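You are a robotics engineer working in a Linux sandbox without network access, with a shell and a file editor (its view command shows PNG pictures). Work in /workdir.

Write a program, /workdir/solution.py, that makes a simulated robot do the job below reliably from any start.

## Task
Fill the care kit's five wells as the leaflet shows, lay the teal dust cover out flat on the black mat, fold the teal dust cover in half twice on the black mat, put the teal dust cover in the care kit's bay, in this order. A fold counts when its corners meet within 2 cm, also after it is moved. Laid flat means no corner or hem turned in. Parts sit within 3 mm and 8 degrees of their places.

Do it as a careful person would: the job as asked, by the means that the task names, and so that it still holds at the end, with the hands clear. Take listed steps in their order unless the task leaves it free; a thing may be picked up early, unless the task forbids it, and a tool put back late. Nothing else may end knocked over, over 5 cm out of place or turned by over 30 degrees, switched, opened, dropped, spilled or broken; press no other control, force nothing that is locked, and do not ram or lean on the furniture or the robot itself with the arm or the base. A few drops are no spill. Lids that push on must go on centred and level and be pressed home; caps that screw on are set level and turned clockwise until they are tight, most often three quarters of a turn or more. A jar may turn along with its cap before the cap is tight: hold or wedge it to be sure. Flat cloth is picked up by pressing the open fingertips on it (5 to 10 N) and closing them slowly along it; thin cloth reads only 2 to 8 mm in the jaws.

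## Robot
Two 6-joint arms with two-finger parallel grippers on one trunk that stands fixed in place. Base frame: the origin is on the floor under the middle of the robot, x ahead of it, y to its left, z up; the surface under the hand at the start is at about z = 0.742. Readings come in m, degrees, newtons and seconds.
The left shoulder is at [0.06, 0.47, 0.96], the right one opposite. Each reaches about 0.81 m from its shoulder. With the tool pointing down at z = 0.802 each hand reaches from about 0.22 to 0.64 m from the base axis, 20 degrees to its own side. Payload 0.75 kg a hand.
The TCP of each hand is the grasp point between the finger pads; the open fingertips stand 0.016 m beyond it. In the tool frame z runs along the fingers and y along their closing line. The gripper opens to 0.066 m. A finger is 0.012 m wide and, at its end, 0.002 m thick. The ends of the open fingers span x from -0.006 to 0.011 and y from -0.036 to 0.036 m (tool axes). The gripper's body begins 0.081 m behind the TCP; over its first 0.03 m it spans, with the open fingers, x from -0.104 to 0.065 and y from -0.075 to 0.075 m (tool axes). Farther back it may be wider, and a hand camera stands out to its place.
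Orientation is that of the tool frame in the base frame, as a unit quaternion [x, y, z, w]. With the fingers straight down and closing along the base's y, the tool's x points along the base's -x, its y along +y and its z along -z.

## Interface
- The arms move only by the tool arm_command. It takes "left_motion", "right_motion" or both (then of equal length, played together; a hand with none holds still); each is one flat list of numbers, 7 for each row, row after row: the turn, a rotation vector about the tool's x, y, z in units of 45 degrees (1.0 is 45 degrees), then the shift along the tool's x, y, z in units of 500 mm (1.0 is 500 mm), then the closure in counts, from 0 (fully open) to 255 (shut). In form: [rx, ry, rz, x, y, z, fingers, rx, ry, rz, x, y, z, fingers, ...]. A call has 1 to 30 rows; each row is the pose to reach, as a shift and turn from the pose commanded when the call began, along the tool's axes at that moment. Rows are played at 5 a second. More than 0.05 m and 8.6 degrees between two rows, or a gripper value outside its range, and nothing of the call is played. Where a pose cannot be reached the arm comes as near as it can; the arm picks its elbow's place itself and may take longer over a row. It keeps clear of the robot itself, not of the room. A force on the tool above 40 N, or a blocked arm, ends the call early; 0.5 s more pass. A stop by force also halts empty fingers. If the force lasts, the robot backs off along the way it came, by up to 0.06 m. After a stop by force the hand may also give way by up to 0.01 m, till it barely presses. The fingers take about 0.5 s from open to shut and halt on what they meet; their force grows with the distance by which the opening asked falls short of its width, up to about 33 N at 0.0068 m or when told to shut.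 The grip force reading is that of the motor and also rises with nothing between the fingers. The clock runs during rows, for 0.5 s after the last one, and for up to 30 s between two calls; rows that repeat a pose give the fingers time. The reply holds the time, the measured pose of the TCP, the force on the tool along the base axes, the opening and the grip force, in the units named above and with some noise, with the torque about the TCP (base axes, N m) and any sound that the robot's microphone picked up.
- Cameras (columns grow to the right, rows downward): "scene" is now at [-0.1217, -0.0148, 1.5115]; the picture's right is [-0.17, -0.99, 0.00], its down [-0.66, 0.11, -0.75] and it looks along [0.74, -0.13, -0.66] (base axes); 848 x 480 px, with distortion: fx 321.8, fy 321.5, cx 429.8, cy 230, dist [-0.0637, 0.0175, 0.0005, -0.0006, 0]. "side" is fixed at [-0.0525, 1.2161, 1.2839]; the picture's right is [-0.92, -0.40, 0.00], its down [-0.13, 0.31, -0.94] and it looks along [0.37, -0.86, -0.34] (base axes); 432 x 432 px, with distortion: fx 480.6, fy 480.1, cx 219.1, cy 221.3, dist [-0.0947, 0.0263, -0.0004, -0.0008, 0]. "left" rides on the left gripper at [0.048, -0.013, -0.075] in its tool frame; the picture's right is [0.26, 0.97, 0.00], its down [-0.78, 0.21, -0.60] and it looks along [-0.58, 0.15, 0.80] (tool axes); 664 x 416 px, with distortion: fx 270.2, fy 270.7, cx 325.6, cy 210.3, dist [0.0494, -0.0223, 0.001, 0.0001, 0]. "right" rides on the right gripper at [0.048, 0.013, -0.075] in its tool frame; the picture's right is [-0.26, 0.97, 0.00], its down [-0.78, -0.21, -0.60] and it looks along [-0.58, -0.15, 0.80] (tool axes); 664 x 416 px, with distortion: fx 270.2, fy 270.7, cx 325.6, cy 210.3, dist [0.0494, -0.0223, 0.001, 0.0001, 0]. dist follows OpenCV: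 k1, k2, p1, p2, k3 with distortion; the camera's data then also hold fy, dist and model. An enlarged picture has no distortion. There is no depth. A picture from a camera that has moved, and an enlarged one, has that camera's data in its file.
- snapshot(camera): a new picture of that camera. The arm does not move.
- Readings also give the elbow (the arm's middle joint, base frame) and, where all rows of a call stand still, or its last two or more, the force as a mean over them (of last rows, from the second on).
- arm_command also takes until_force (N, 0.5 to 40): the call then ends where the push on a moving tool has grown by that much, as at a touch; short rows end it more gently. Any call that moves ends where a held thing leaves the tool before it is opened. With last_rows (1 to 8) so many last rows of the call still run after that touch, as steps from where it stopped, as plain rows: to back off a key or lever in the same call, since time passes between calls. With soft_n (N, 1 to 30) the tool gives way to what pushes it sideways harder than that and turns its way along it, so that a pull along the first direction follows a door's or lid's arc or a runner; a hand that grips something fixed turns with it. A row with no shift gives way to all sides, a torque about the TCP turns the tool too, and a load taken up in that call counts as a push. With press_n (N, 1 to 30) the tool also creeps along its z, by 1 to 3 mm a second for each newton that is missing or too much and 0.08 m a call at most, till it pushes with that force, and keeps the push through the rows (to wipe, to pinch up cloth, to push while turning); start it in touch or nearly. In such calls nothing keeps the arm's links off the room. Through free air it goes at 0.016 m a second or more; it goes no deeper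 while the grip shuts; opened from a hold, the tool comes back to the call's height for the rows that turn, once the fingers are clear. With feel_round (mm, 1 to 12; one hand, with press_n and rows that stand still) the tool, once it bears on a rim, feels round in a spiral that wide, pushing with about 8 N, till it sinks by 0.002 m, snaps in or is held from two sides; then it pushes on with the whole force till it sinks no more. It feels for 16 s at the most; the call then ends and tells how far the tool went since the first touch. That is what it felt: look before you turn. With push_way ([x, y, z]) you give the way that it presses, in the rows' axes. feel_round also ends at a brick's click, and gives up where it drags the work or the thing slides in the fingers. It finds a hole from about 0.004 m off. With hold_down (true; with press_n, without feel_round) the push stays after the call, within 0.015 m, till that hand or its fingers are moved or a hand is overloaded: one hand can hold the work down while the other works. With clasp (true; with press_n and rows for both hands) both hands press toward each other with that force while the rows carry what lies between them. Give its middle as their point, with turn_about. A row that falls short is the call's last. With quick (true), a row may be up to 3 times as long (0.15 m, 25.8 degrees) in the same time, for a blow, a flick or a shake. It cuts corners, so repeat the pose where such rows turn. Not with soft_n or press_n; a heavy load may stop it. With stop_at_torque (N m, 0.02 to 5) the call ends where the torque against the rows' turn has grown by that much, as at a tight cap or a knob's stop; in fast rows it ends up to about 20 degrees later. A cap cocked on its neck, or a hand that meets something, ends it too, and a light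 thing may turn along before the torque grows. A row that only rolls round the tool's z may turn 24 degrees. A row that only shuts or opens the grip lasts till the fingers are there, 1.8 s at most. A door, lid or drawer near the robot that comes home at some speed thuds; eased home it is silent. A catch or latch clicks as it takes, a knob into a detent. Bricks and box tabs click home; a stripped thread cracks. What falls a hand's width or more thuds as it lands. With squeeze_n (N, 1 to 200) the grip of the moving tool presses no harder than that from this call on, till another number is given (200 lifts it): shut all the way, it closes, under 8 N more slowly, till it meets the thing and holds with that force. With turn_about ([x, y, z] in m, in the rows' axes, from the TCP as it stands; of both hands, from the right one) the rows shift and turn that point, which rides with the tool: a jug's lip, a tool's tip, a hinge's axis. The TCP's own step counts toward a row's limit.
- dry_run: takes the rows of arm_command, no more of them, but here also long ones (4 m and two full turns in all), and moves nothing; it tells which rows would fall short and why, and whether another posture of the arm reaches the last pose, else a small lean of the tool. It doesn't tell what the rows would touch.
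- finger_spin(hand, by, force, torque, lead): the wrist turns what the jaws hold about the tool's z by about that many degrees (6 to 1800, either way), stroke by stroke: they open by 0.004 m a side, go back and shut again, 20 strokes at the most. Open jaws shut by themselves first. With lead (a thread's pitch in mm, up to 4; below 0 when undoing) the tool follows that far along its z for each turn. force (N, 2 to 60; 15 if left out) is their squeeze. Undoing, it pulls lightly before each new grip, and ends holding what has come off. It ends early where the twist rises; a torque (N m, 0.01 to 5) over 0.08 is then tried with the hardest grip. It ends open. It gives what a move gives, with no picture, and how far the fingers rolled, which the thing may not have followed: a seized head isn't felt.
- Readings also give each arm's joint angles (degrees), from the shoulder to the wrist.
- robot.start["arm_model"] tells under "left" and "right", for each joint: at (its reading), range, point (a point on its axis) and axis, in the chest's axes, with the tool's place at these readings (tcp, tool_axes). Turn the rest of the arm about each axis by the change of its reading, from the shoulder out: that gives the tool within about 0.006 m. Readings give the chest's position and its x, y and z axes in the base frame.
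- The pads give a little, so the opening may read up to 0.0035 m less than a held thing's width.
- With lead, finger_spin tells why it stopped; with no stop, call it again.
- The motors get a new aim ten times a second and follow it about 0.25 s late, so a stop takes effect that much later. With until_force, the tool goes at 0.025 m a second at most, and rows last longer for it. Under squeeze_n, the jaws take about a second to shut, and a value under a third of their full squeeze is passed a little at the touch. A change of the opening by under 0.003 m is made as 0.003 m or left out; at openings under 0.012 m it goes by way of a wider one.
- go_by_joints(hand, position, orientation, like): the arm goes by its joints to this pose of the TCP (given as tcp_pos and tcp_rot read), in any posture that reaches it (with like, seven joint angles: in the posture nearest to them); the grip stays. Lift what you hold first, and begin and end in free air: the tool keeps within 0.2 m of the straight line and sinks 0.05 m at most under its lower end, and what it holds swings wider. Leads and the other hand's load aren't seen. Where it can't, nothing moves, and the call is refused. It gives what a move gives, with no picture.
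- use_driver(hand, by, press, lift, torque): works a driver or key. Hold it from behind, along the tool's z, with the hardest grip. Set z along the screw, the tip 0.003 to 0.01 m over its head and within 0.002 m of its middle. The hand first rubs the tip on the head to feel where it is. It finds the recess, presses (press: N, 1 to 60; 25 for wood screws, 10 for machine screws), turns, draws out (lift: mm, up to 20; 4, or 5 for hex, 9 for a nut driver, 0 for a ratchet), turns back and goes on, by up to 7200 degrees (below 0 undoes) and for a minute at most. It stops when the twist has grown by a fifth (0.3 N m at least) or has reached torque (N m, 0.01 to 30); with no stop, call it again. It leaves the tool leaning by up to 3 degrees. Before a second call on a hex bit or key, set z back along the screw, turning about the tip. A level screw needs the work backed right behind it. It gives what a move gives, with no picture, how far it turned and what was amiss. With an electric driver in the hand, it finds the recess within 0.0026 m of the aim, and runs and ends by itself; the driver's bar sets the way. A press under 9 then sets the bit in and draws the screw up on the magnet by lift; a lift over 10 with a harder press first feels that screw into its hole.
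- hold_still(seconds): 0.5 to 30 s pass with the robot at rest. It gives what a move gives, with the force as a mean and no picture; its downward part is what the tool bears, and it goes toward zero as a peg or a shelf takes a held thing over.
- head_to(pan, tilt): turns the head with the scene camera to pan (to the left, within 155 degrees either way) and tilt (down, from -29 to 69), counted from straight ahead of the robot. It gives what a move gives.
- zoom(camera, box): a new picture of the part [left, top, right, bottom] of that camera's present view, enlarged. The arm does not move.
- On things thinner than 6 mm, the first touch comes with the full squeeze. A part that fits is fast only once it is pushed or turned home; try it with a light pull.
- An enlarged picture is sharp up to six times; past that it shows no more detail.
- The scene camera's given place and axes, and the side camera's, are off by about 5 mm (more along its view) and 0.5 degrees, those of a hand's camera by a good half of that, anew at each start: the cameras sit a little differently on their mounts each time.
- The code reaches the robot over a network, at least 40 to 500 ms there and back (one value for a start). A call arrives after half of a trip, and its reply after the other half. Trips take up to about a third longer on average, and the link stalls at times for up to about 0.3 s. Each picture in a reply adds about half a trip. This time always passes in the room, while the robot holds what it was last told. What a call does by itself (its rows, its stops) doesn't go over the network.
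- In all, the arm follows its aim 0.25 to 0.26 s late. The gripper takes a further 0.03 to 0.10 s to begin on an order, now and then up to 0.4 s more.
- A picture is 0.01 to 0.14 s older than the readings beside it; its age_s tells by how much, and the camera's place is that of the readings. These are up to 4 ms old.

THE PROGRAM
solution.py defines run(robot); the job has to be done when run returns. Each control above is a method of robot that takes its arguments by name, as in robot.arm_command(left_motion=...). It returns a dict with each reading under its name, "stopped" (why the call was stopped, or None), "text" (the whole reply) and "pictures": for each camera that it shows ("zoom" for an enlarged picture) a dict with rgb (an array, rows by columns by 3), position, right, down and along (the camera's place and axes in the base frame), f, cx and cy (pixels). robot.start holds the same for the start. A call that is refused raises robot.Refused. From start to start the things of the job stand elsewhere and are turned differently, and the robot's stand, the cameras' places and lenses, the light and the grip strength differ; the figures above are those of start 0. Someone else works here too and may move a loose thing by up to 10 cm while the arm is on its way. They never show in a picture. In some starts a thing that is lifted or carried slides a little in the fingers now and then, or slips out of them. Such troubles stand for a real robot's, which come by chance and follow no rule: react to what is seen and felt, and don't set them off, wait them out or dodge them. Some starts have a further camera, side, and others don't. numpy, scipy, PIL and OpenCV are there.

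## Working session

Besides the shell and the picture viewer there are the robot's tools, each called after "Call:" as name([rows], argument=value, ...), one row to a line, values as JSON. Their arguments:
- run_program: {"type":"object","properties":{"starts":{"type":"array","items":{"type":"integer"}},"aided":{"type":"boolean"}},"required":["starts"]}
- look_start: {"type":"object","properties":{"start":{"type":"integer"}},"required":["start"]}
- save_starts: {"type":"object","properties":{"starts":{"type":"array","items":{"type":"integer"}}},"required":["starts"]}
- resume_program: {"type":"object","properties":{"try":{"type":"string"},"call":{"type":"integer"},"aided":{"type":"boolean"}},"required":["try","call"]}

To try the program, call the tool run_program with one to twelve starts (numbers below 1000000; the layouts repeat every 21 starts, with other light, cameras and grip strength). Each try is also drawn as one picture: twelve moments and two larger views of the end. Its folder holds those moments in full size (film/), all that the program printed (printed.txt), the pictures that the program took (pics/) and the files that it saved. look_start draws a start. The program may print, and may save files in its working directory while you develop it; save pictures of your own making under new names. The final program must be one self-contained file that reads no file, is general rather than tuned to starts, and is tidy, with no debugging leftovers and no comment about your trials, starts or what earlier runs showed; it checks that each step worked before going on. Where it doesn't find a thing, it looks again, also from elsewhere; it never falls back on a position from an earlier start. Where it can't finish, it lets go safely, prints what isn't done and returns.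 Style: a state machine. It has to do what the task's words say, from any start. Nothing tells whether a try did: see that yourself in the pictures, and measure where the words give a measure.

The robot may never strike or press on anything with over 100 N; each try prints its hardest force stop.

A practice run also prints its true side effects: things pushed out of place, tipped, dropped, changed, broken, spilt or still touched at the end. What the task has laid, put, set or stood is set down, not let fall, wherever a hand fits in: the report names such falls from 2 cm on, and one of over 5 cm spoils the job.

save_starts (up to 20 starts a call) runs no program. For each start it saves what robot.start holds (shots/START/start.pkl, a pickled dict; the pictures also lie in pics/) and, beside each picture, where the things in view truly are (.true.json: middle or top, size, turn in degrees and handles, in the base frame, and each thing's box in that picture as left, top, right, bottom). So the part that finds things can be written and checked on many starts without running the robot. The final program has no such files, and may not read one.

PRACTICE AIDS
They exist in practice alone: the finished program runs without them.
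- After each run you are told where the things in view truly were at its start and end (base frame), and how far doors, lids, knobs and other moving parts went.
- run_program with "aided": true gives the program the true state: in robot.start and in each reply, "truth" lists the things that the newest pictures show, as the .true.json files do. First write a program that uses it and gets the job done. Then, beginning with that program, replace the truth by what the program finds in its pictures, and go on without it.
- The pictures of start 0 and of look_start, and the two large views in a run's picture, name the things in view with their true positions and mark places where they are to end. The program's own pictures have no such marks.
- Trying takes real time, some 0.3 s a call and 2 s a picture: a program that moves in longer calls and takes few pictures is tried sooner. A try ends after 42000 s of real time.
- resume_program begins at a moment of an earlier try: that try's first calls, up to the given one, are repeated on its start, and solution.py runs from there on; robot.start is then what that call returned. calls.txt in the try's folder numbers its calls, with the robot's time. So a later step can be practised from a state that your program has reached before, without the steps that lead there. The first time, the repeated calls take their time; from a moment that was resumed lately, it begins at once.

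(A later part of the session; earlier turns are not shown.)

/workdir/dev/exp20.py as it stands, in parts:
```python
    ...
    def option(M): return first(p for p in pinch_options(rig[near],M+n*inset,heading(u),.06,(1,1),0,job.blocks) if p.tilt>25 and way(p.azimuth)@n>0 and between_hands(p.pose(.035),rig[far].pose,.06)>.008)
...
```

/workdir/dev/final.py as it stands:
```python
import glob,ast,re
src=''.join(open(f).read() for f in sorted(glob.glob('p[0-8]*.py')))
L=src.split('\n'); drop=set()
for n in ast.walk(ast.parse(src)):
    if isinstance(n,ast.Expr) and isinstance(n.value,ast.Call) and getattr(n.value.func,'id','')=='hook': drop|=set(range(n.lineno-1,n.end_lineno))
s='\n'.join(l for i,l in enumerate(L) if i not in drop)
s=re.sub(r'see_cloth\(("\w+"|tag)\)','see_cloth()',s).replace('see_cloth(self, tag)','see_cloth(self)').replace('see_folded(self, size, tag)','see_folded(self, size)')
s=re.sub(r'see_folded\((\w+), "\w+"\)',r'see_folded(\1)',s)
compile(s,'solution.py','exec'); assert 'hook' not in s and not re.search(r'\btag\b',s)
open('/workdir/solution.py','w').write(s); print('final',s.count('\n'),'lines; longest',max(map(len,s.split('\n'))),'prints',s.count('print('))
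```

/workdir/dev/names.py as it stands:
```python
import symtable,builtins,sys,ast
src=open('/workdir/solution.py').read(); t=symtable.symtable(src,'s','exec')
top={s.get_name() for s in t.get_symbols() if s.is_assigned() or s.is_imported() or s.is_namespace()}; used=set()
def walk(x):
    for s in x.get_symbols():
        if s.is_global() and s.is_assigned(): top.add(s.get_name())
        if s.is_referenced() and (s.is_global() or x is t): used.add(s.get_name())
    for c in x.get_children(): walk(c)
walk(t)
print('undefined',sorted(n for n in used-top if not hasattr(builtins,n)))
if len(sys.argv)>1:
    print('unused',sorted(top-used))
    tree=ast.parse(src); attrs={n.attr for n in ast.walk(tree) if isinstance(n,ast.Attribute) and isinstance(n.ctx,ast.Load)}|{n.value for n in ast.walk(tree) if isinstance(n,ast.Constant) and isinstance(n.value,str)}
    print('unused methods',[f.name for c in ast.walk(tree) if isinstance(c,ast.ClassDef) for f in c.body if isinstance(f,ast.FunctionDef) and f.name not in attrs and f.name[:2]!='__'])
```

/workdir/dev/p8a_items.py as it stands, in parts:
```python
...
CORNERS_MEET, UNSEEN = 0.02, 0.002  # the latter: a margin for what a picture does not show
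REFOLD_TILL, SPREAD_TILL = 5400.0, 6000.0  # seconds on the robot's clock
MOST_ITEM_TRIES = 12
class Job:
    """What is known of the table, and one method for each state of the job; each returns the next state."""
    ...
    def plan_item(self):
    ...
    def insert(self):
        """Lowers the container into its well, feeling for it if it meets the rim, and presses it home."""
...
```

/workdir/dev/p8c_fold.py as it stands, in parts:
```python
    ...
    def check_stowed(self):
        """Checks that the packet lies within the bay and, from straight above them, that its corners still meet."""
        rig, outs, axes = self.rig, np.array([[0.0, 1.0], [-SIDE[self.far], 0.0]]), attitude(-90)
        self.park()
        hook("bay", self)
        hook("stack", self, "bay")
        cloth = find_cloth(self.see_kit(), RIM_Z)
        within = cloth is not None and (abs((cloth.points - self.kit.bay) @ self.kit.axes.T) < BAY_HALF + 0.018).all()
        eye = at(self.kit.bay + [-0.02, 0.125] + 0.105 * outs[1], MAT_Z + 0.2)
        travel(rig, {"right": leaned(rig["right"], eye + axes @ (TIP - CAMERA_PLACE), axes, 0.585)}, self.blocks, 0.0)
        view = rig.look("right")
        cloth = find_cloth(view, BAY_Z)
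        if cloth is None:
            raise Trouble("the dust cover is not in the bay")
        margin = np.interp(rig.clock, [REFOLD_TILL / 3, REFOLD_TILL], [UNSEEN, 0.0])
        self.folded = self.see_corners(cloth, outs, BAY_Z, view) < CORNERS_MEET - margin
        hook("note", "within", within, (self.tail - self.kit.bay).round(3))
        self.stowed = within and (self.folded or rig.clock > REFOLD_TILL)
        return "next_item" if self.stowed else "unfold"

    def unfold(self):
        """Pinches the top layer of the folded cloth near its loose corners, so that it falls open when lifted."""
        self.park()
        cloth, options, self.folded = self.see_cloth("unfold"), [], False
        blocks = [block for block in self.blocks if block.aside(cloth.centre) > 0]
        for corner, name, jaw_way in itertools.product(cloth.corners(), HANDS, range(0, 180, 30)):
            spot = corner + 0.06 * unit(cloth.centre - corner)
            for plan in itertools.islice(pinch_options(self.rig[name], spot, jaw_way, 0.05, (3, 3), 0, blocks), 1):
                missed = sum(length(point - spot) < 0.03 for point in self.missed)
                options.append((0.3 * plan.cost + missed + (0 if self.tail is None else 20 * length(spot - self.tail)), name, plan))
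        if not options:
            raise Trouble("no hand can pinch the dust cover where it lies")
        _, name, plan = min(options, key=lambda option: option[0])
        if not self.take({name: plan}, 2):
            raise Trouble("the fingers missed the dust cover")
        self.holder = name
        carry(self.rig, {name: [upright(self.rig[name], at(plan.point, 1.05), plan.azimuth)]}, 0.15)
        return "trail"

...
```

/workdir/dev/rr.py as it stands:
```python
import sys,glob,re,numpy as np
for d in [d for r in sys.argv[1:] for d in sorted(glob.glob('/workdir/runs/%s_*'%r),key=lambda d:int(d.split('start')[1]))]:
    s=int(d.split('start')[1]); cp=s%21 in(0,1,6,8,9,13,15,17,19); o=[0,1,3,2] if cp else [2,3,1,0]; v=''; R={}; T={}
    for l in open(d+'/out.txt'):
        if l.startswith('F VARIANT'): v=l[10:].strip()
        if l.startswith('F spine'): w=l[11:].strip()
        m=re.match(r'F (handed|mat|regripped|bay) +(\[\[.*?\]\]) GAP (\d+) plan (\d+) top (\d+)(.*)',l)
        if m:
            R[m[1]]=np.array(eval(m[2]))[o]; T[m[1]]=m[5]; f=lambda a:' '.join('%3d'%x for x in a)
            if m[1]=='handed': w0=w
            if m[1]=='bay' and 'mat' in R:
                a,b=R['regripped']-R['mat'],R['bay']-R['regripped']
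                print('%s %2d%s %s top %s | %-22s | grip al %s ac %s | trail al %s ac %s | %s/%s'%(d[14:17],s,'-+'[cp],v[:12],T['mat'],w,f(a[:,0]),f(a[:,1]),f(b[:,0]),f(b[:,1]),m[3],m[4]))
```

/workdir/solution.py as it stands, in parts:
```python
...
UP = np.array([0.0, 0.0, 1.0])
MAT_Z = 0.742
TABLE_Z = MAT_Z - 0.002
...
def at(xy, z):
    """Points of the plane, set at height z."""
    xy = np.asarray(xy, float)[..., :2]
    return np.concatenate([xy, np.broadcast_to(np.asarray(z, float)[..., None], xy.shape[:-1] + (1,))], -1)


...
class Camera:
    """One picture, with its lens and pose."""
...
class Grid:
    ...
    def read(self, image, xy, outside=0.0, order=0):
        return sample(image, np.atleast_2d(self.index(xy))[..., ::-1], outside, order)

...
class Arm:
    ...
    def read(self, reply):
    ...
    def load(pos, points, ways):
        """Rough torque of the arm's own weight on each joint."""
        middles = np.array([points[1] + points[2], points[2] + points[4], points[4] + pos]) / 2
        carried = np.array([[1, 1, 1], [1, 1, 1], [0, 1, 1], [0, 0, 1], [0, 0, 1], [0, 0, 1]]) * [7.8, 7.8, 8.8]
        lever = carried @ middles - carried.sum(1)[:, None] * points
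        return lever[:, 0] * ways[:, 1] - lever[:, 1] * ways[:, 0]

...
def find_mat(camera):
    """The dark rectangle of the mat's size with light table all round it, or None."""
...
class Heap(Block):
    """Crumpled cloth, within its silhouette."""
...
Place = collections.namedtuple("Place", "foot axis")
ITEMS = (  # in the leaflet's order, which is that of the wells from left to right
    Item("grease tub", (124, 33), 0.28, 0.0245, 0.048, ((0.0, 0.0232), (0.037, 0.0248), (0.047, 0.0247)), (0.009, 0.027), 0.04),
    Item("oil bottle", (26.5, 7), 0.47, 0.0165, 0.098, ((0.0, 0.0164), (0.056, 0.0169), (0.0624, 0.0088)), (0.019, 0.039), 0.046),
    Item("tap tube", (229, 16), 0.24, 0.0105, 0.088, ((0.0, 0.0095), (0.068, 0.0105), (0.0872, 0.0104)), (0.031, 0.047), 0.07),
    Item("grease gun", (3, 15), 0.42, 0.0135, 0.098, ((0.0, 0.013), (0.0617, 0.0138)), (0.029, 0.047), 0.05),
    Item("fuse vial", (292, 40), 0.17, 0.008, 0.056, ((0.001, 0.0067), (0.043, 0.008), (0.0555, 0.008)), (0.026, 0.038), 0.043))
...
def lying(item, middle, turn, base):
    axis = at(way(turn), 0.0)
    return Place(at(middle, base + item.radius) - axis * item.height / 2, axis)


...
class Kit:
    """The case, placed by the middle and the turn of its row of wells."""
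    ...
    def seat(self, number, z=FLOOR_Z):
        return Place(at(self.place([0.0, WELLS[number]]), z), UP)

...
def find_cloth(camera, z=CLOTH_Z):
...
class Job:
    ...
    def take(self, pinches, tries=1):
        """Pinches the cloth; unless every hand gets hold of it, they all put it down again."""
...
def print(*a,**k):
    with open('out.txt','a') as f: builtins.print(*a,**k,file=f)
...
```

Call:
run_program(starts=[57,63,59,27,34,6,15,55,51,29,9,19], aided=true)

```text
start 57: the program ran to its end; ended at 534 s after 260 calls; force stops 0; side effects: none; picture: runs/158_start57/film.png
truly, at the start (base frame, m): small grease tub middle [0.478, 0.512, 0.764], turned -47.0 degrees; oil dropper bottle middle [0.58, 0.491, 0.789], turned 86.0 degrees; spare tap tube middle [0.395, 0.416, 0.784], turned -75.0 degrees; push grease gun middle [0.324, 0.458, 0.789], turned -50.0 degrees; fuse vial middle [0.472, 0.428, 0.768], turned 49.0 degrees; teal dust cover middle [0.471, 0.042, 0.766], its own corners [[0.495, 0.092, 0.743], [0.583, 0.058, 0.743], [0.425, 0.012, 0.779], [0.32, -0.015, 0.743]], 20% lying open; black mat top [0.48, 0.12, 0.742], turned -90.0 degrees; care kit's bay top [0.515, -0.275, 0.744], turned -90.0 degrees; care kit case middle [0.482, -0.275, 0.757], turned -90.0 degrees
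truly, at the end (base frame, m): small grease tub middle [0.475, 0.598, 0.764], turned -40.0 degrees; oil dropper bottle middle [0.572, 0.582, 0.789], turned 99.0 degrees; spare tap tube middle [0.404, 0.606, 0.75], turned -14.0 degrees; push grease gun middle [0.347, 0.623, 0.753], turned -127.0 degrees; fuse vial middle [0.489, 0.455, 0.748], turned 155.0 degrees; teal dust cover middle [0.489, -0.296, 0.75], its own corners [[0.391, -0.227, 0.756], [0.393, -0.21, 0.748], [0.39, -0.214, 0.745], [0.394, -0.222, 0.745]], 24% lying open; black mat top [0.48, 0.12, 0.742], turned -90.0 degrees; care kit's bay top [0.515, -0.278, 0.744], turned -90.0 degrees; care kit case middle [0.482, -0.278, 0.757], turned -90.0 degrees

start 63: the program ran to its end; ended at 438 s after 217 calls; force stops 0; side effects: none; picture: runs/158_start63/film.png
truly, at the start (base frame, m): small grease tub middle [0.309, 0.429, 0.764], turned 64.0 degrees; oil dropper bottle middle [0.455, 0.404, 0.789], turned -153.0 degrees; spare tap tube middle [0.472, 0.466, 0.784], turned -106.0 degrees; push grease gun middle [0.605, 0.455, 0.789], turned 47.0 degrees; fuse vial middle [0.557, 0.459, 0.768], turned -100.0 degrees; teal dust cover middle [0.506, 0.051, 0.767], its own corners [[0.529, 0.1, 0.743], [0.612, 0.043, 0.744], [0.464, 0.088, 0.779], [0.361, 0.024, 0.743]], 18% lying open; black mat top [0.48, 0.12, 0.742], turned -90.0 degrees; care kit's bay top [0.515, -0.275, 0.744], turned -90.0 degrees; care kit case middle [0.482, -0.275, 0.757], turned -90.0 degrees
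truly, at the end (base frame, m): small grease tub middle [0.314, 0.593, 0.764], turned 60.0 degrees; oil dropper bottle middle [0.462, 0.579, 0.789], turned -168.0 degrees; spare tap tube middle [0.403, 0.59, 0.751], turned -27.0 degrees; push grease gun middle [0.623, 0.623, 0.754], turned -11.0 degrees; fuse vial middle [0.523, 0.499, 0.748], turned 8.0 degrees; teal dust cover middle [0.507, -0.298, 0.751], its own corners [[0.415, -0.206, 0.745], [0.42, -0.199, 0.745], [0.429, -0.197, 0.749], [0.431, -0.214, 0.761]], 24% lying open; black mat top [0.48, 0.12, 0.742], turned -90.0 degrees; care kit's bay top [0.516, -0.277, 0.744], turned -90.0 degrees; care kit case middle [0.483, -0.277, 0.757], turned -90.0 degrees

start 59: the program ran to its end; ended at 435 s after 185 calls; force stops 0; side effects: kit cover is still touched; picture: runs/158_start59/film.png
truly, at the start (base frame, m): small grease tub middle [0.457, 0.537, 0.764], turned 55.0 degrees; oil dropper bottle middle [0.636, 0.515, 0.789], turned -22.0 degrees; spare tap tube middle [0.375, 0.553, 0.784], turned -77.0 degrees; push grease gun middle [0.407, 0.44, 0.789], turned 129.0 degrees; fuse vial middle [0.334, 0.512, 0.768], turned 132.0 degrees; teal dust cover middle [0.469, 0.068, 0.769], its own corners [[0.484, 0.126, 0.743], [0.574, 0.066, 0.743], [0.429, 0.102, 0.761], [0.309, 0.032, 0.743]], 20% lying open; black mat top [0.48, 0.12, 0.742], turned -90.0 degrees; care kit's bay top [0.515, -0.275, 0.744], turned -90.0 degrees; care kit case middle [0.482, -0.275, 0.757], turned -90.0 degrees
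truly, at the end (base frame, m): small grease tub middle [0.457, 0.537, 0.764], turned 55.0 degrees; oil dropper bottle middle [0.641, 0.586, 0.789], turned -21.0 degrees; spare tap tube middle [0.376, 0.552, 0.784], turned -77.0 degrees; push grease gun middle [0.411, 0.575, 0.789], turned 134.0 degrees; fuse vial middle [0.344, 0.566, 0.748], turned 169.0 degrees; teal dust cover middle [0.461, 0.102, 0.75], its own corners [[0.349, -0.116, 0.777], [0.623, -0.089, 0.765], [0.593, 0.324, 0.745], [0.292, 0.298, 0.792]], 87% lying open; black mat top [0.48, 0.12, 0.742], turned -90.0 degrees; care kit's bay top [0.515, -0.275, 0.744], turned -90.0 degrees; care kit case middle [0.482, -0.275, 0.757], turned -90.0 degrees

start 27: the program ran to its end; ended at 431 s after 194 calls; force stops 0; side effects: kit cover is still touched; picture: runs/158_start27/film.png
truly, at the start (base frame, m): small grease tub middle [0.476, 0.448, 0.764], turned -158.0 degrees; oil dropper bottle middle [0.375, 0.445, 0.789], turned -63.0 degrees; spare tap tube middle [0.349, 0.532, 0.784], turned -112.0 degrees; push grease gun middle [0.523, 0.556, 0.789], turned 86.0 degrees; fuse vial middle [0.319, 0.467, 0.768], turned -177.0 degrees; teal dust cover middle [0.497, 0.111, 0.766], its own corners [[0.535, 0.154, 0.743], [0.608, 0.08, 0.745], [0.532, 0.127, 0.809], [0.351, 0.154, 0.743]], 18% lying open; black mat top [0.48, 0.12, 0.742], turned -90.0 degrees; care kit's bay top [0.515, -0.275, 0.744], turned -90.0 degrees; care kit case middle [0.482, -0.275, 0.757], turned -90.0 degrees
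truly, at the end (base frame, m): small grease tub middle [0.48, 0.595, 0.764], turned -156.0 degrees; oil dropper bottle middle [0.378, 0.57, 0.789], turned -64.0 degrees; spare tap tube middle [0.345, 0.601, 0.751], turned 171.0 degrees; push grease gun middle [0.523, 0.556, 0.789], turned 86.0 degrees; fuse vial middle [0.323, 0.51, 0.748], turned 175.0 degrees; teal dust cover middle [0.456, -0.121, 0.792], its own corners [[0.531, -0.127, 0.743], [0.518, -0.311, 0.963], [0.351, 0.001, 0.757], [0.4, 0.098, 0.743]], 37% lying open; black mat top [0.48, 0.12, 0.742], turned -90.0 degrees; care kit's bay top [0.515, -0.275, 0.744], turned -90.0 degrees; care kit case middle [0.482, -0.275, 0.757], turned -90.0 degrees

start 34: the program ran to its end; ended at 399 s after 208 calls; force stops 0; side effects: none; picture: runs/158_start34/film.png
truly, at the start (base frame, m): small grease tub middle [0.448, 0.451, 0.764], turned -99.0 degrees; oil dropper bottle middle [0.595, 0.437, 0.789], turned -134.0 degrees; spare tap tube middle [0.376, 0.465, 0.784], turned -88.0 degrees; push grease gun middle [0.296, 0.527, 0.789], turned -120.0 degrees; fuse vial middle [0.546, 0.397, 0.768], turned -160.0 degrees; teal dust cover middle [0.494, 0.182, 0.765], its own corners [[0.528, 0.222, 0.743], [0.587, 0.145, 0.747], [0.503, 0.224, 0.805], [0.339, 0.209, 0.743]], 19% lying open; black mat top [0.48, 0.12, 0.742], turned -90.0 degrees; care kit's bay top [0.515, -0.275, 0.744], turned -90.0 degrees; care kit case middle [0.482, -0.275, 0.757], turned -90.0 degrees
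truly, at the end (base frame, m): small grease tub middle [0.443, 0.594, 0.764], turned -96.0 degrees; oil dropper bottle middle [0.589, 0.58, 0.789], turned -129.0 degrees; spare tap tube middle [0.382, 0.608, 0.751], turned -9.0 degrees; push grease gun middle [0.339, 0.615, 0.754], turned -28.0 degrees; fuse vial middle [0.549, 0.517, 0.748], turned -177.0 degrees; teal dust cover middle [0.496, -0.302, 0.75], its own corners [[0.414, -0.21, 0.745], [0.412, -0.209, 0.746], [0.402, -0.209, 0.745], [0.405, -0.222, 0.751]], 24% lying open; black mat top [0.48, 0.12, 0.742], turned -90.0 degrees; care kit's bay top [0.516, -0.277, 0.744], turned -90.0 degrees; care kit case middle [0.483, -0.277, 0.757], turned -90.0 degrees

start 6: the program ran to its end; ended at 399 s after 162 calls; force stops 0; side effects: none; picture: runs/158_start6/film.png
truly, at the start (base frame, m): small grease tub middle [0.476, 0.448, 0.764], turned -158.0 degrees; oil dropper bottle middle [0.375, 0.445, 0.789], turned -63.0 degrees; spare tap tube middle [0.349, 0.532, 0.784], turned -112.0 degrees; push grease gun middle [0.523, 0.556, 0.789], turned 86.0 degrees; fuse vial middle [0.319, 0.467, 0.768], turned -177.0 degrees; teal dust cover middle [0.497, 0.111, 0.766], its own corners [[0.535, 0.154, 0.743], [0.608, 0.08, 0.745], [0.532, 0.127, 0.809], [0.351, 0.154, 0.743]], 18% lying open; black mat top [0.48, 0.12, 0.742], turned -90.0 degrees; care kit's bay top [0.515, -0.275, 0.744], turned -90.0 degrees; care kit case middle [0.482, -0.275, 0.757], turned -90.0 degrees
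truly, at the end (base frame, m): small grease tub middle [0.48, 0.597, 0.764], turned -160.0 degrees; oil dropper bottle middle [0.379, 0.573, 0.789], turned -70.0 degrees; spare tap tube middle [0.343, 0.584, 0.75], turned 170.0 degrees; push grease gun middle [0.523, 0.556, 0.789], turned 86.0 degrees; fuse vial middle [0.318, 0.516, 0.748], turned 179.0 degrees; teal dust cover middle [0.414, 0.098, 0.746], its own corners [[0.377, -0.098, 0.746], [0.39, -0.11, 0.753], [0.29, 0.267, 0.743], [0.321, 0.286, 0.745]], 47% lying open; black mat top [0.48, 0.12, 0.742], turned -90.0 degrees; care kit's bay top [0.515, -0.275, 0.744], turned -90.0 degrees; care kit leaflet middle [0.824, 0.252, 0.873], turned -76.0 degrees; care kit case middle [0.482, -0.275, 0.757], turned -90.0 degrees

start 15: the program ran to its end; ended at 252 s after 87 calls; force stops 0; side effects: none; picture: runs/158_start15/film.png
truly, at the start (base frame, m): small grease tub middle [0.478, 0.512, 0.764], turned -47.0 degrees; oil dropper bottle middle [0.58, 0.491, 0.789], turned 86.0 degrees; spare tap tube middle [0.395, 0.416, 0.784], turned -75.0 degrees; push grease gun middle [0.324, 0.458, 0.789], turned -50.0 degrees; fuse vial middle [0.472, 0.428, 0.768], turned 49.0 degrees; teal dust cover middle [0.471, 0.042, 0.766], its own corners [[0.495, 0.092, 0.743], [0.583, 0.058, 0.743], [0.425, 0.012, 0.779], [0.32, -0.015, 0.743]], 20% lying open; black mat top [0.48, 0.12, 0.742], turned -90.0 degrees; care kit's bay top [0.515, -0.275, 0.744], turned -90.0 degrees; care kit case middle [0.482, -0.275, 0.757], turned -90.0 degrees
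truly, at the end (base frame, m): small grease tub middle [0.477, 0.598, 0.764], turned -49.0 degrees; oil dropper bottle middle [0.576, 0.582, 0.789], turned 103.0 degrees; spare tap tube middle [0.391, 0.606, 0.75], turned -177.0 degrees; push grease gun middle [0.317, 0.62, 0.754], turned 6.0 degrees; fuse vial middle [0.474, 0.473, 0.748], turned -1.0 degrees; teal dust cover middle [0.404, 0.083, 0.745], its own corners [[0.279, 0.277, 0.743], [0.31, 0.288, 0.751], [0.392, -0.141, 0.745], [0.383, -0.145, 0.741]], 51% lying open; black mat top [0.48, 0.12, 0.742], turned -90.0 degrees; care kit's bay top [0.515, -0.275, 0.744], turned -90.0 degrees

start 55: the program ran to its end; ended at 407 s after 208 calls; force stops 0; side effects: none; picture: runs/158_start55/film.png
truly, at the start (base frame, m): small grease tub middle [0.448, 0.451, 0.764], turned -99.0 degrees; oil dropper bottle middle [0.595, 0.437, 0.789], turned -134.0 degrees; spare tap tube middle [0.376, 0.465, 0.784], turned -88.0 degrees; push grease gun middle [0.296, 0.527, 0.789], turned -120.0 degrees; fuse vial middle [0.546, 0.397, 0.768], turned -160.0 degrees; teal dust cover middle [0.494, 0.182, 0.765], its own corners [[0.528, 0.222, 0.743], [0.587, 0.145, 0.747], [0.503, 0.224, 0.805], [0.339, 0.209, 0.743]], 19% lying open; black mat top [0.48, 0.12, 0.742], turned -90.0 degrees; care kit's bay top [0.515, -0.275, 0.744], turned -90.0 degrees; care kit case middle [0.482, -0.275, 0.757], turned -90.0 degrees
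truly, at the end (base frame, m): small grease tub middle [0.453, 0.593, 0.764], turned -105.0 degrees; oil dropper bottle middle [0.591, 0.589, 0.789], turned -142.0 degrees; spare tap tube middle [0.451, 0.579, 0.832], turned -94.0 degrees; push grease gun middle [0.323, 0.612, 0.754], turned -15.0 degrees; fuse vial middle [0.533, 0.44, 0.748], turned -159.0 degrees; teal dust cover middle [0.496, -0.289, 0.748], its own corners [[0.418, -0.192, 0.745], [0.419, -0.189, 0.748], [0.407, -0.191, 0.749], [0.403, -0.208, 0.75]], 26% lying open; black mat top [0.48, 0.12, 0.742], turned -90.0 degrees; care kit's bay top [0.515, -0.276, 0.744], turned -90.0 degrees; care kit case middle [0.482, -0.276, 0.757], turned -90.0 degrees

start 51: the program ran to its end; ended at 505 s after 240 calls; force stops 0; side effects: none; picture: runs/158_start51/film.png
truly, at the start (base frame, m): small grease tub middle [0.562, 0.521, 0.764], turned -133.0 degrees; oil dropper bottle middle [0.638, 0.433, 0.789], turned -114.0 degrees; spare tap tube middle [0.364, 0.471, 0.784], turned -114.0 degrees; push grease gun middle [0.297, 0.509, 0.789], turned -42.0 degrees; fuse vial middle [0.58, 0.452, 0.768], turned -174.0 degrees; teal dust cover middle [0.523, 0.168, 0.766], its own corners [[0.565, 0.214, 0.743], [0.634, 0.138, 0.743], [0.53, 0.21, 0.81], [0.359, 0.206, 0.743]], 21% lying open; black mat top [0.48, 0.12, 0.742], turned -90.0 degrees; care kit's bay top [0.515, -0.275, 0.744], turned -90.0 degrees; care kit case middle [0.482, -0.275, 0.757], turned -90.0 degrees
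truly, at the end (base frame, m): small grease tub middle [0.564, 0.598, 0.764], turned -131.0 degrees; oil dropper bottle middle [0.633, 0.577, 0.789], turned -108.0 degrees; spare tap tube middle [0.564, 0.557, 0.75], turned 123.0 degrees; push grease gun middle [0.276, 0.585, 0.754], turned 20.0 degrees; fuse vial middle [0.573, 0.532, 0.748], turned -47.0 degrees; teal dust cover middle [0.512, -0.287, 0.748], its own corners [[0.44, -0.182, 0.745], [0.439, -0.181, 0.75], [0.437, -0.179, 0.753], [0.437, -0.201, 0.758]], 26% lying open; black mat top [0.48, 0.12, 0.742], turned -90.0 degrees; care kit's bay top [0.515, -0.276, 0.744], turned -90.0 degrees; care kit case middle [0.482, -0.276, 0.757], turned -90.0 degrees

start 29: the program ran to its end; ended at 401 s after 196 calls; force stops 1, the hardest at 41 N; side effects: none; picture: runs/158_start29/film.png
truly, at the start (base frame, m): small grease tub middle [0.52, 0.424, 0.764], turned 115.0 degrees; oil dropper bottle middle [0.527, 0.607, 0.789], turned 139.0 degrees; spare tap tube middle [0.408, 0.506, 0.784], turned -101.0 degrees; push grease gun middle [0.63, 0.427, 0.789], turned -6.0 degrees; fuse vial middle [0.553, 0.512, 0.768], turned 47.0 degrees; teal dust cover middle [0.485, 0.129, 0.768], its own corners [[0.519, 0.183, 0.743], [0.6, 0.113, 0.743], [0.461, 0.187, 0.775], [0.324, 0.165, 0.743]], 23% lying open; care kit's bay top [0.515, -0.275, 0.744], turned -90.0 degrees; care kit case middle [0.482, -0.275, 0.757], turned -90.0 degrees
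truly, at the end (base frame, m): small grease tub middle [0.522, 0.595, 0.764], turned 112.0 degrees; oil dropper bottle middle [0.529, 0.635, 0.789], turned 134.0 degrees; spare tap tube middle [0.406, 0.607, 0.751], turned -170.0 degrees; push grease gun middle [0.628, 0.624, 0.754], turned 7.0 degrees; fuse vial middle [0.607, 0.603, 0.748], turned 4.0 degrees; teal dust cover middle [0.493, -0.29, 0.748], its own corners [[0.416, -0.192, 0.745], [0.413, -0.192, 0.747], [0.405, -0.191, 0.751], [0.404, -0.207, 0.75]], 26% lying open; black mat top [0.48, 0.12, 0.742], turned -90.0 degrees; care kit's bay top [0.515, -0.278, 0.744], turned -90.0 degrees; care kit case middle [0.482, -0.278, 0.757], turned -90.0 degrees

start 9: the program ran to its end; ended at 476 s after 178 calls; force stops 0; side effects: kit cover is still touched; picture: runs/158_start9/film.png
truly, at the start (base frame, m): small grease tub middle [0.562, 0.521, 0.764], turned -133.0 degrees; oil dropper bottle middle [0.638, 0.433, 0.789], turned -114.0 degrees; spare tap tube middle [0.364, 0.471, 0.784], turned -114.0 degrees; push grease gun middle [0.297, 0.509, 0.789], turned -42.0 degrees; fuse vial middle [0.58, 0.452, 0.768], turned -174.0 degrees; teal dust cover middle [0.523, 0.168, 0.766], its own corners [[0.565, 0.214, 0.743], [0.634, 0.138, 0.743], [0.53, 0.21, 0.81], [0.359, 0.206, 0.743]], 21% lying open; black mat top [0.48, 0.12, 0.742], turned -90.0 degrees; care kit's bay top [0.515, -0.275, 0.744], turned -90.0 degrees; care kit case middle [0.482, -0.275, 0.757], turned -90.0 degrees
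truly, at the end (base frame, m): small grease tub middle [0.568, 0.599, 0.764], turned -134.0 degrees; oil dropper bottle middle [0.64, 0.582, 0.789], turned -120.0 degrees; spare tap tube middle [0.349, 0.588, 0.751], turned -46.0 degrees; push grease gun middle [0.298, 0.585, 0.754], turned -2.0 degrees; fuse vial middle [0.583, 0.486, 0.748], turned 176.0 degrees; teal dust cover middle [0.416, 0.089, 0.752], its own corners [[0.386, -0.122, 0.746], [0.384, -0.114, 0.746], [0.308, 0.266, 0.75], [0.301, 0.265, 0.745]], 46% lying open; care kit's bay top [0.515, -0.275, 0.744], turned -90.0 degrees; care kit case middle [0.482, -0.275, 0.757], turned -90.0 degrees; care kit leaflet middle [0.832, 0.254, 0.873], turned -101.0 degrees

start 19: the program ran to its end; ended at 365 s after 189 calls; force stops 0; side effects: kit gun on the floor; picture: runs/158_start19/film.png
truly, at the start (base frame, m): small grease tub middle [0.446, 0.438, 0.764], turned 120.0 degrees; oil dropper bottle middle [0.554, 0.47, 0.789], turned -43.0 degrees; spare tap tube middle [0.388, 0.504, 0.784], turned -91.0 degrees; push grease gun middle [0.296, 0.484, 0.789], turned -16.0 degrees; fuse vial middle [0.341, 0.549, 0.768], turned 14.0 degrees; teal dust cover middle [0.533, 0.155, 0.767], its own corners [[0.57, 0.204, 0.743], [0.64, 0.137, 0.744], [0.549, 0.209, 0.81], [0.371, 0.154, 0.743]], 20% lying open; black mat top [0.48, 0.12, 0.742], turned -90.0 degrees; care kit's bay top [0.515, -0.275, 0.744], turned -90.0 degrees; care kit case middle [0.482, -0.275, 0.757], turned -90.0 degrees
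truly, at the end (base frame, m): small grease tub middle [0.446, 0.593, 0.764], turned 137.0 degrees; oil dropper bottle middle [0.555, 0.578, 0.789], turned -39.0 degrees; spare tap tube middle [0.375, 0.605, 0.751], turned 30.0 degrees; push grease gun middle [-0.165, 0.49, 0.014], turned 1.0 degrees; fuse vial middle [0.314, 0.579, 0.748], turned -179.0 degrees; teal dust cover middle [0.513, -0.289, 0.748], its own corners [[0.438, -0.186, 0.745], [0.441, -0.18, 0.749], [0.442, -0.178, 0.752], [0.439, -0.197, 0.755]], 25% lying open; black mat top [0.48, 0.12, 0.742], turned -90.0 degrees; care kit's bay top [0.516, -0.277, 0.744], turned -90.0 degrees; care kit case middle [0.483, -0.277, 0.757], turned -90.0 degrees
```

```bash
cd /workdir/dev; python3 rr.py 158; for d in ../runs/158_*; do echo "== $d"; grep "^F VAR\|^F mat\|^F bay\|^F seen\|TROUBLE\|SLIP" $d/out.txt | cut -c1-130; done
```

```text
158 19+ (0.028, -15) top 24 | w 9.2 tip [-11, 6, 6]  | grip al   2  -1   0   0 ac   0   0   0  -1 | trail al  11  -3  -4  -3 ac   4   5  -5  -3 | 19/19
158 29+ (-0.03, 0) top 19 | w 5.9 tip [-10, 7, 6]  | grip al   5  -1  -1  -1 ac  -4   1   1   1 | trail al   4   1  -1  -5 ac  -1  -2   1   1 | 20/19
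158 34+ (0.028, -15) top 21 | w 8.6 tip [-11, 6, 6]  | grip al   2  -1   0   0 ac  -1   0   0   0 | trail al   7   0  -2  -5 ac  -2   3   0   0 | 16/15
158 51+ (0.028, -15) top 17 | w 9.5 tip [-7, 4, 6]   | grip al   3  -1  -1  -1 ac   1   0   0  -1 | trail al   7  -3  -2  -3 ac  -2   3   0   0 | 23/22
158 55+ (-0.03, 0) top 25 | w 4.3 tip [-11, 6, 5]  | grip al   5  -2  -1  -2 ac  -4   1   1   2 | trail al   6   1  -2  -5 ac  -3   1   0   1 | 25/25
158 57+ (-0.03, 0) top 30 | w 4.3 tip [-15, 11, 7] | grip al   4  -1  -1  -2 ac  -4   2   1   1 | trail al   9   2   3 -13 ac  -8  -5  -2  15 | 19/17
158 63+ (0.028, -15) top 26 | w 6.3 tip [-11, 6, 6]  | grip al   6  -1  -3  -2 ac   2   1  -1  -1 | trail al  -1  -1   3  -1 ac   3   3  -5  -3 | 25/19
== ../runs/158_start15
F VARIANT (-0.03, 0)
F TROUBLE fold_twice the hems of the first fold do not lie as they should
== ../runs/158_start19
F VARIANT (0.028, -15)
F mat      [[-1, -5, 8], [-3, -3, 7], [4, 2, 1], [-1, 6, 3]] GAP 12 plan 11 top 24 
F seen 5
F bay      [[12, -1, 13], [-7, 2, 10], [1, -2, 3], [-5, 1, 7]] GAP 19 plan 19 top 34 from bay [-77, 91]
F seen 20
== ../runs/158_start27
F VARIANT (0.028, -15)
F SLIP lay_out the load slipped out of the fingers
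== ../runs/158_start29
F VARIANT (-0.03, 0)
F mat      [[3, 0, 7], [-4, -4, 6], [2, 4, 1], [-2, 1, 3]] GAP 12 plan 10 top 19 
F seen 9
F bay      [[12, -5, 8], [-4, -5, 9], [-4, 6, 3], [-4, 3, 5]] GAP 20 plan 19 top 37 from bay [-108, 80]
F seen 17
== ../runs/158_start34
F VARIANT (0.028, -15)
F mat      [[0, 0, 7], [-3, -9, 1], [3, 6, 1], [-1, 4, 3]] GAP 16 plan 16 top 21 
F seen 13
F bay      [[9, -3, 9], [-4, -6, 3], [-2, 6, 3], [-3, 4, 4]] GAP 16 plan 15 top 42 from bay [-108, 64]
F seen 14
== ../runs/158_start51
F VARIANT (0.028, -15)
F mat      [[5, 0, 14], [-3, -4, 7], [0, 3, 1], [-2, 1, 4]] GAP 14 plan 9 top 17 
F seen 12
F bay      [[15, -1, 16], [-7, -1, 11], [-4, 2, 3], [-5, 1, 8]] GAP 23 plan 22 top 34 from bay [-79, 90]
F seen 21
== ../runs/158_start55
F VARIANT (-0.03, 0)
F mat      [[2, -2, 8], [-3, -7, 5], [4, 3, 1], [-3, 6, 3]] GAP 13 plan 13 top 25 
F seen 10
F bay      [[13, -9, 8], [-4, -5, 7], [-3, 6, 3], [-6, 7, 6]] GAP 25 plan 25 top 31 from bay [-104, 82]
F seen 19
== ../runs/158_start57
F VARIANT (-0.03, 0)
F mat      [[-4, 11, 12], [-9, 4, 2], [19, -14, 5], [-6, -1, 1]] GAP 35 plan 34 top 30 
F seen 35
F bay      [[9, -1, 14], [-8, 1, 6], [4, 2, 3], [-4, -2, 3]] GAP 19 plan 17 top 43 from bay [-124, 59]
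F seen 21
== ../runs/158_start59
F VARIANT (-0.03, 0)
== ../runs/158_start6
F VARIANT (0.028, -15)
F TROUBLE fold_twice a pinch has missed a layer
== ../runs/158_start63
F VARIANT (0.028, -15)
F mat      [[5, 2, 16], [-5, 1, 3], [5, -5, 1], [-5, 2, 1]] GAP 18 plan 13 top 26 
F seen 18
F bay      [[10, 7, 19], [-7, 5, 7], [2, -9, 3], [-5, -4, 3]] GAP 25 plan 19 top 51 from bay [-94, 72]
F seen 22
== ../runs/158_start9
F VARIANT (-0.03, 0)
F TROUBLE fold_twice a pinch has missed a layer
```

```bash
cd /workdir/dev && python3 - <<'E'
def sub(f,a,b):
    s=open(f).read(); assert s.count(a)==1,(f,a,s.count(a)); open(f,'w').write(s.replace(a,b))
sub('p8a_items.py','REFOLD_TILL, SPREAD_TILL = 5400.0, 6000.0','REFOLD_TILL, SPREAD_TILL = 11000.0, 12500.0')
sub('p8c_fold.py','''        self.stowed = within and (self.folded or rig.clock > REFOLD_TILL)
        return "next_item" if self.stowed else "unfold"
''','''        late = rig.clock > REFOLD_TILL
        self.stowed = within and (self.folded or late)
        if self.stowed:
            return "next_item"
        return "report" if late else "unfold"
''')
sub('p8c_fold.py','''        _, name, plan = min(options, key=lambda option: option[0])
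        if not self.take({name: plan}, 2):''','''        _, name, plan = min(options, key=lambda option: option[0])
        self.missed.append(plan.point)  # counts against this spot unless the pinch succeeds
        if not self.take({name: plan}, 2):''')
E
python3 final.py; python3 names.py x; diff final157.txt ../solution.py
cat > g65.py <<'E'
import sys,pickle,numpy as np
sys.dont_write_bytecode=True; sys.path.insert(0,'/workdir'); from solution import *
class R: start=pickle.load(open('/workdir/shots/2/start.pkl','rb'))
job=Job(R); cam=Camera(R.start['pictures']['scene']); job.mat=find_mat(cam); job.kit=Kit([.3285,-.575],0); print(job.mat.centre)
job.heap_block=[Heap(find_cloth(cam))]; job.packed={0,1,2}; job.places={k:job.kit.seat(k) for k in job.packed}; job.places[4]=Place(at([.549,.128],TABLE_Z),UP)
job.number=3; job.places[3]=lying(ITEMS[3],np.array([.355,.035]),-86,MAT_Z)
for _ in range(4):
    job.plan_item(); m=job.move; print(m.name,m.goal.foot.round(3),m.goal.axis.round(2),m.packs); job.places[3]=m.goal
    if m.packs: break
E
timeout 60 python3 g65.py
```

```text
final 2629 lines; longest 141 prints 2
undefined []
unused ['box_points', 'run']
unused methods []
1736c1736
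< REFOLD_TILL, SPREAD_TILL = 5400.0, 6000.0  # seconds on the robot's clock
---
> REFOLD_TILL, SPREAD_TILL = 11000.0, 12500.0  # seconds on the robot's clock
1929c1929
<             move = plan_move([arm], item, place, lying(item, spot, arm.bearing(spot) + 180, spot[2]), blocks)
---
>             move = plan_move([arm], item, place, lying(item, spot, arm.bearing(spot) + 90, spot[2]), blocks)
2527,2528c2527,2531
<         self.stowed = within and (self.folded or rig.clock > REFOLD_TILL)
<         return "next_item" if self.stowed else "unfold"
---
>         late = rig.clock > REFOLD_TILL
>         self.stowed = within and (self.folded or late)
>         if self.stowed:
>             return "next_item"
>         return "report" if late else "unfold"
2542a2546
>         self.missed.append(plan.point)  # counts against this spot unless the pinch succeeds
[ 0.484 -0.18 ]
left [0.336 0.059 0.754] [0.77 0.64 0.  ] False
left [ 0.314 -0.01   0.742] [0. 0. 1.] False
right [ 0.328 -0.624  0.744] [0. 0. 1.] True
```

Call:
run_program(starts=[68,70], aided=false)

```text
start 68: the program ran to its end; ended at 766 s after 379 calls; force stops 0; side effects: none; picture: runs/159_start68/film.png
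truly, at the start (base frame, m): small grease tub middle [0.421, 0.277, 0.764], turned -158.0 degrees; oil dropper bottle middle [0.341, 0.247, 0.789], turned -169.0 degrees; spare tap tube middle [0.401, 0.357, 0.784], turned -85.0 degrees; push grease gun middle [0.429, 0.191, 0.789], turned 27.0 degrees; fuse vial middle [0.29, 0.202, 0.768], turned -23.0 degrees; teal dust cover middle [0.522, -0.07, 0.766], its own corners [[0.559, -0.017, 0.743], [0.627, -0.089, 0.743], [0.496, -0.043, 0.797], [0.359, -0.088, 0.743]], 21% lying open; black mat top [0.48, -0.08, 0.742], turned -90.0 degrees; care kit's bay top [0.515, -0.475, 0.744], turned -90.0 degrees
truly, at the end (base frame, m): small grease tub middle [0.332, -0.39, 0.768], turned 126.0 degrees; oil dropper bottle middle [0.332, -0.442, 0.793], turned -169.0 degrees; spare tap tube middle [0.332, -0.486, 0.788], turned -116.0 degrees; push grease gun middle [0.332, -0.527, 0.793], turned -1.0 degrees; fuse vial middle [0.332, -0.569, 0.772], turned -38.0 degrees; teal dust cover middle [0.496, -0.494, 0.749], its own corners [[0.566, -0.383, 0.747], [0.566, -0.385, 0.745], [0.557, -0.393, 0.756], [0.556, -0.381, 0.748]], 25% lying open; black mat top [0.48, -0.08, 0.742], turned -90.0 degrees; care kit's bay top [0.516, -0.477, 0.744], turned -90.0 degrees; care kit case middle [0.483, -0.477, 0.757], turned -90.0 degrees
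The care kit is packed.

start 70: the program ran to its end; ended at 1292 s after 607 calls; force stops 0; side effects: none; picture: runs/159_start70/film.png
truly, at the start (base frame, m): small grease tub middle [0.591, 0.244, 0.764], turned 158.0 degrees; oil dropper bottle middle [0.414, 0.217, 0.789], turned 64.0 degrees; spare tap tube middle [0.351, 0.285, 0.784], turned -68.0 degrees; push grease gun middle [0.313, 0.41, 0.789], turned -29.0 degrees; fuse vial middle [0.497, 0.24, 0.768], turned -158.0 degrees; teal dust cover middle [0.519, -0.112, 0.766], its own corners [[0.556, -0.065, 0.743], [0.642, -0.102, 0.743], [0.504, -0.048, 0.783], [0.359, -0.099, 0.743]], 20% lying open; black mat top [0.48, -0.08, 0.742], turned -90.0 degrees; care kit's bay top [0.515, -0.475, 0.744], turned -90.0 degrees
truly, at the end (base frame, m): small grease tub middle [0.333, -0.392, 0.768], turned 88.0 degrees; oil dropper bottle middle [0.333, -0.444, 0.793], turned 47.0 degrees; spare tap tube middle [0.332, -0.488, 0.788], turned -83.0 degrees; push grease gun middle [0.333, -0.528, 0.793], turned -72.0 degrees; fuse vial middle [0.332, -0.57, 0.772], turned 174.0 degrees; teal dust cover middle [0.502, -0.494, 0.749], its own corners [[0.566, -0.394, 0.754], [0.552, -0.396, 0.757], [0.577, -0.385, 0.756], [0.577, -0.39, 0.754]], 26% lying open; black mat top [0.48, -0.08, 0.742], turned -90.0 degrees; care kit's bay top [0.517, -0.479, 0.744], turned -90.0 degrees; care kit case middle [0.484, -0.479, 0.757], turned -90.0 degrees
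deliver: the load slipped out of the fingers
fold_twice: a pinch has missed a layer
The care kit is packed.
```

```bash
cd /workdir && python3 -m py_compile solution.py && grep -c "open(\|pickle\|hook\|truth" solution.py; diff dev/final157.txt solution.py | grep -c '^[<>]'; python3 - <<'E'
import numpy as np
C={56:[[.524,-.381,.746],[.528,-.382,.745],[.543,-.378,.752],[.539,-.373,.746]],
58:[[.565,-.375,.746],[.568,-.379,.745],[.557,-.385,.756],[.554,-.376,.751]],
59:[[.426,-.225,.753],[.433,-.214,.749],[.422,-.212,.75],[.427,-.224,.749]],
60:[[.57,-.385,.745],[.566,-.383,.745],[.563,-.384,.755],[.559,-.395,.754]],
61:[[.419,-.2,.748],[.423,-.203,.745],[.42,-.207,.751],[.421,-.201,.752]],
62:[[.572,-.378,.745],[.569,-.376,.746],[.566,-.376,.753],[.564,-.388,.752]],
63:[[.442,-.188,.754],[.439,-.213,.766],[.446,-.191,.749],[.463,-.201,.746]],
64:[[.424,-.259,.745],[.425,-.253,.746],[.409,-.256,.745],[.409,-.272,.749]],
65:[[.533,-.481,.755],[.538,-.484,.745],[.532,-.482,.757],[.532,-.481,.756]],
66:[[.551,-.379,.745],[.528,-.381,.748],[.554,-.388,.754],[.549,-.378,.746]],
67:[[.559,-.383,.747],[.559,-.384,.745],[.559,-.394,.75],[.557,-.382,.748]],
68:[[.566,-.383,.747],[.566,-.385,.745],[.557,-.393,.756],[.556,-.381,.748]],
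70:[[.566,-.394,.754],[.552,-.396,.757],[.577,-.385,.756],[.577,-.39,.754]]}
print({s:round(float(np.linalg.norm(np.array(c)[:,None]-np.array(c),axis=-1).max()*1e3),1) for s,c in C.items()})
E
grep -c "slipped" runs/157_*/printed.txt runs/159_*/printed.txt
```

```text
0
12
{56: 20.1, 58: 16.7, 59: 13.9, 60: 17.4, 61: 7.8, 62: 14.6, 63: 33.5, 64: 25.0, 65: 13.6, 66: 27.6, 67: 12.3, 68: 16.3, 70: 27.3}
runs/157_start56/printed.txt:0
runs/157_start57/printed.txt:4
runs/157_start58/printed.txt:0
runs/157_start59/printed.txt:0
runs/157_start60/printed.txt:1
runs/157_start61/printed.txt:0
runs/157_start62/printed.txt:0
runs/157_start63/printed.txt:1
runs/157_start64/printed.txt:0
runs/157_start65/printed.txt:2
runs/157_start66/printed.txt:0
runs/157_start67/printed.txt:1
runs/159_start68/printed.txt:0
runs/159_start70/printed.txt:1
```

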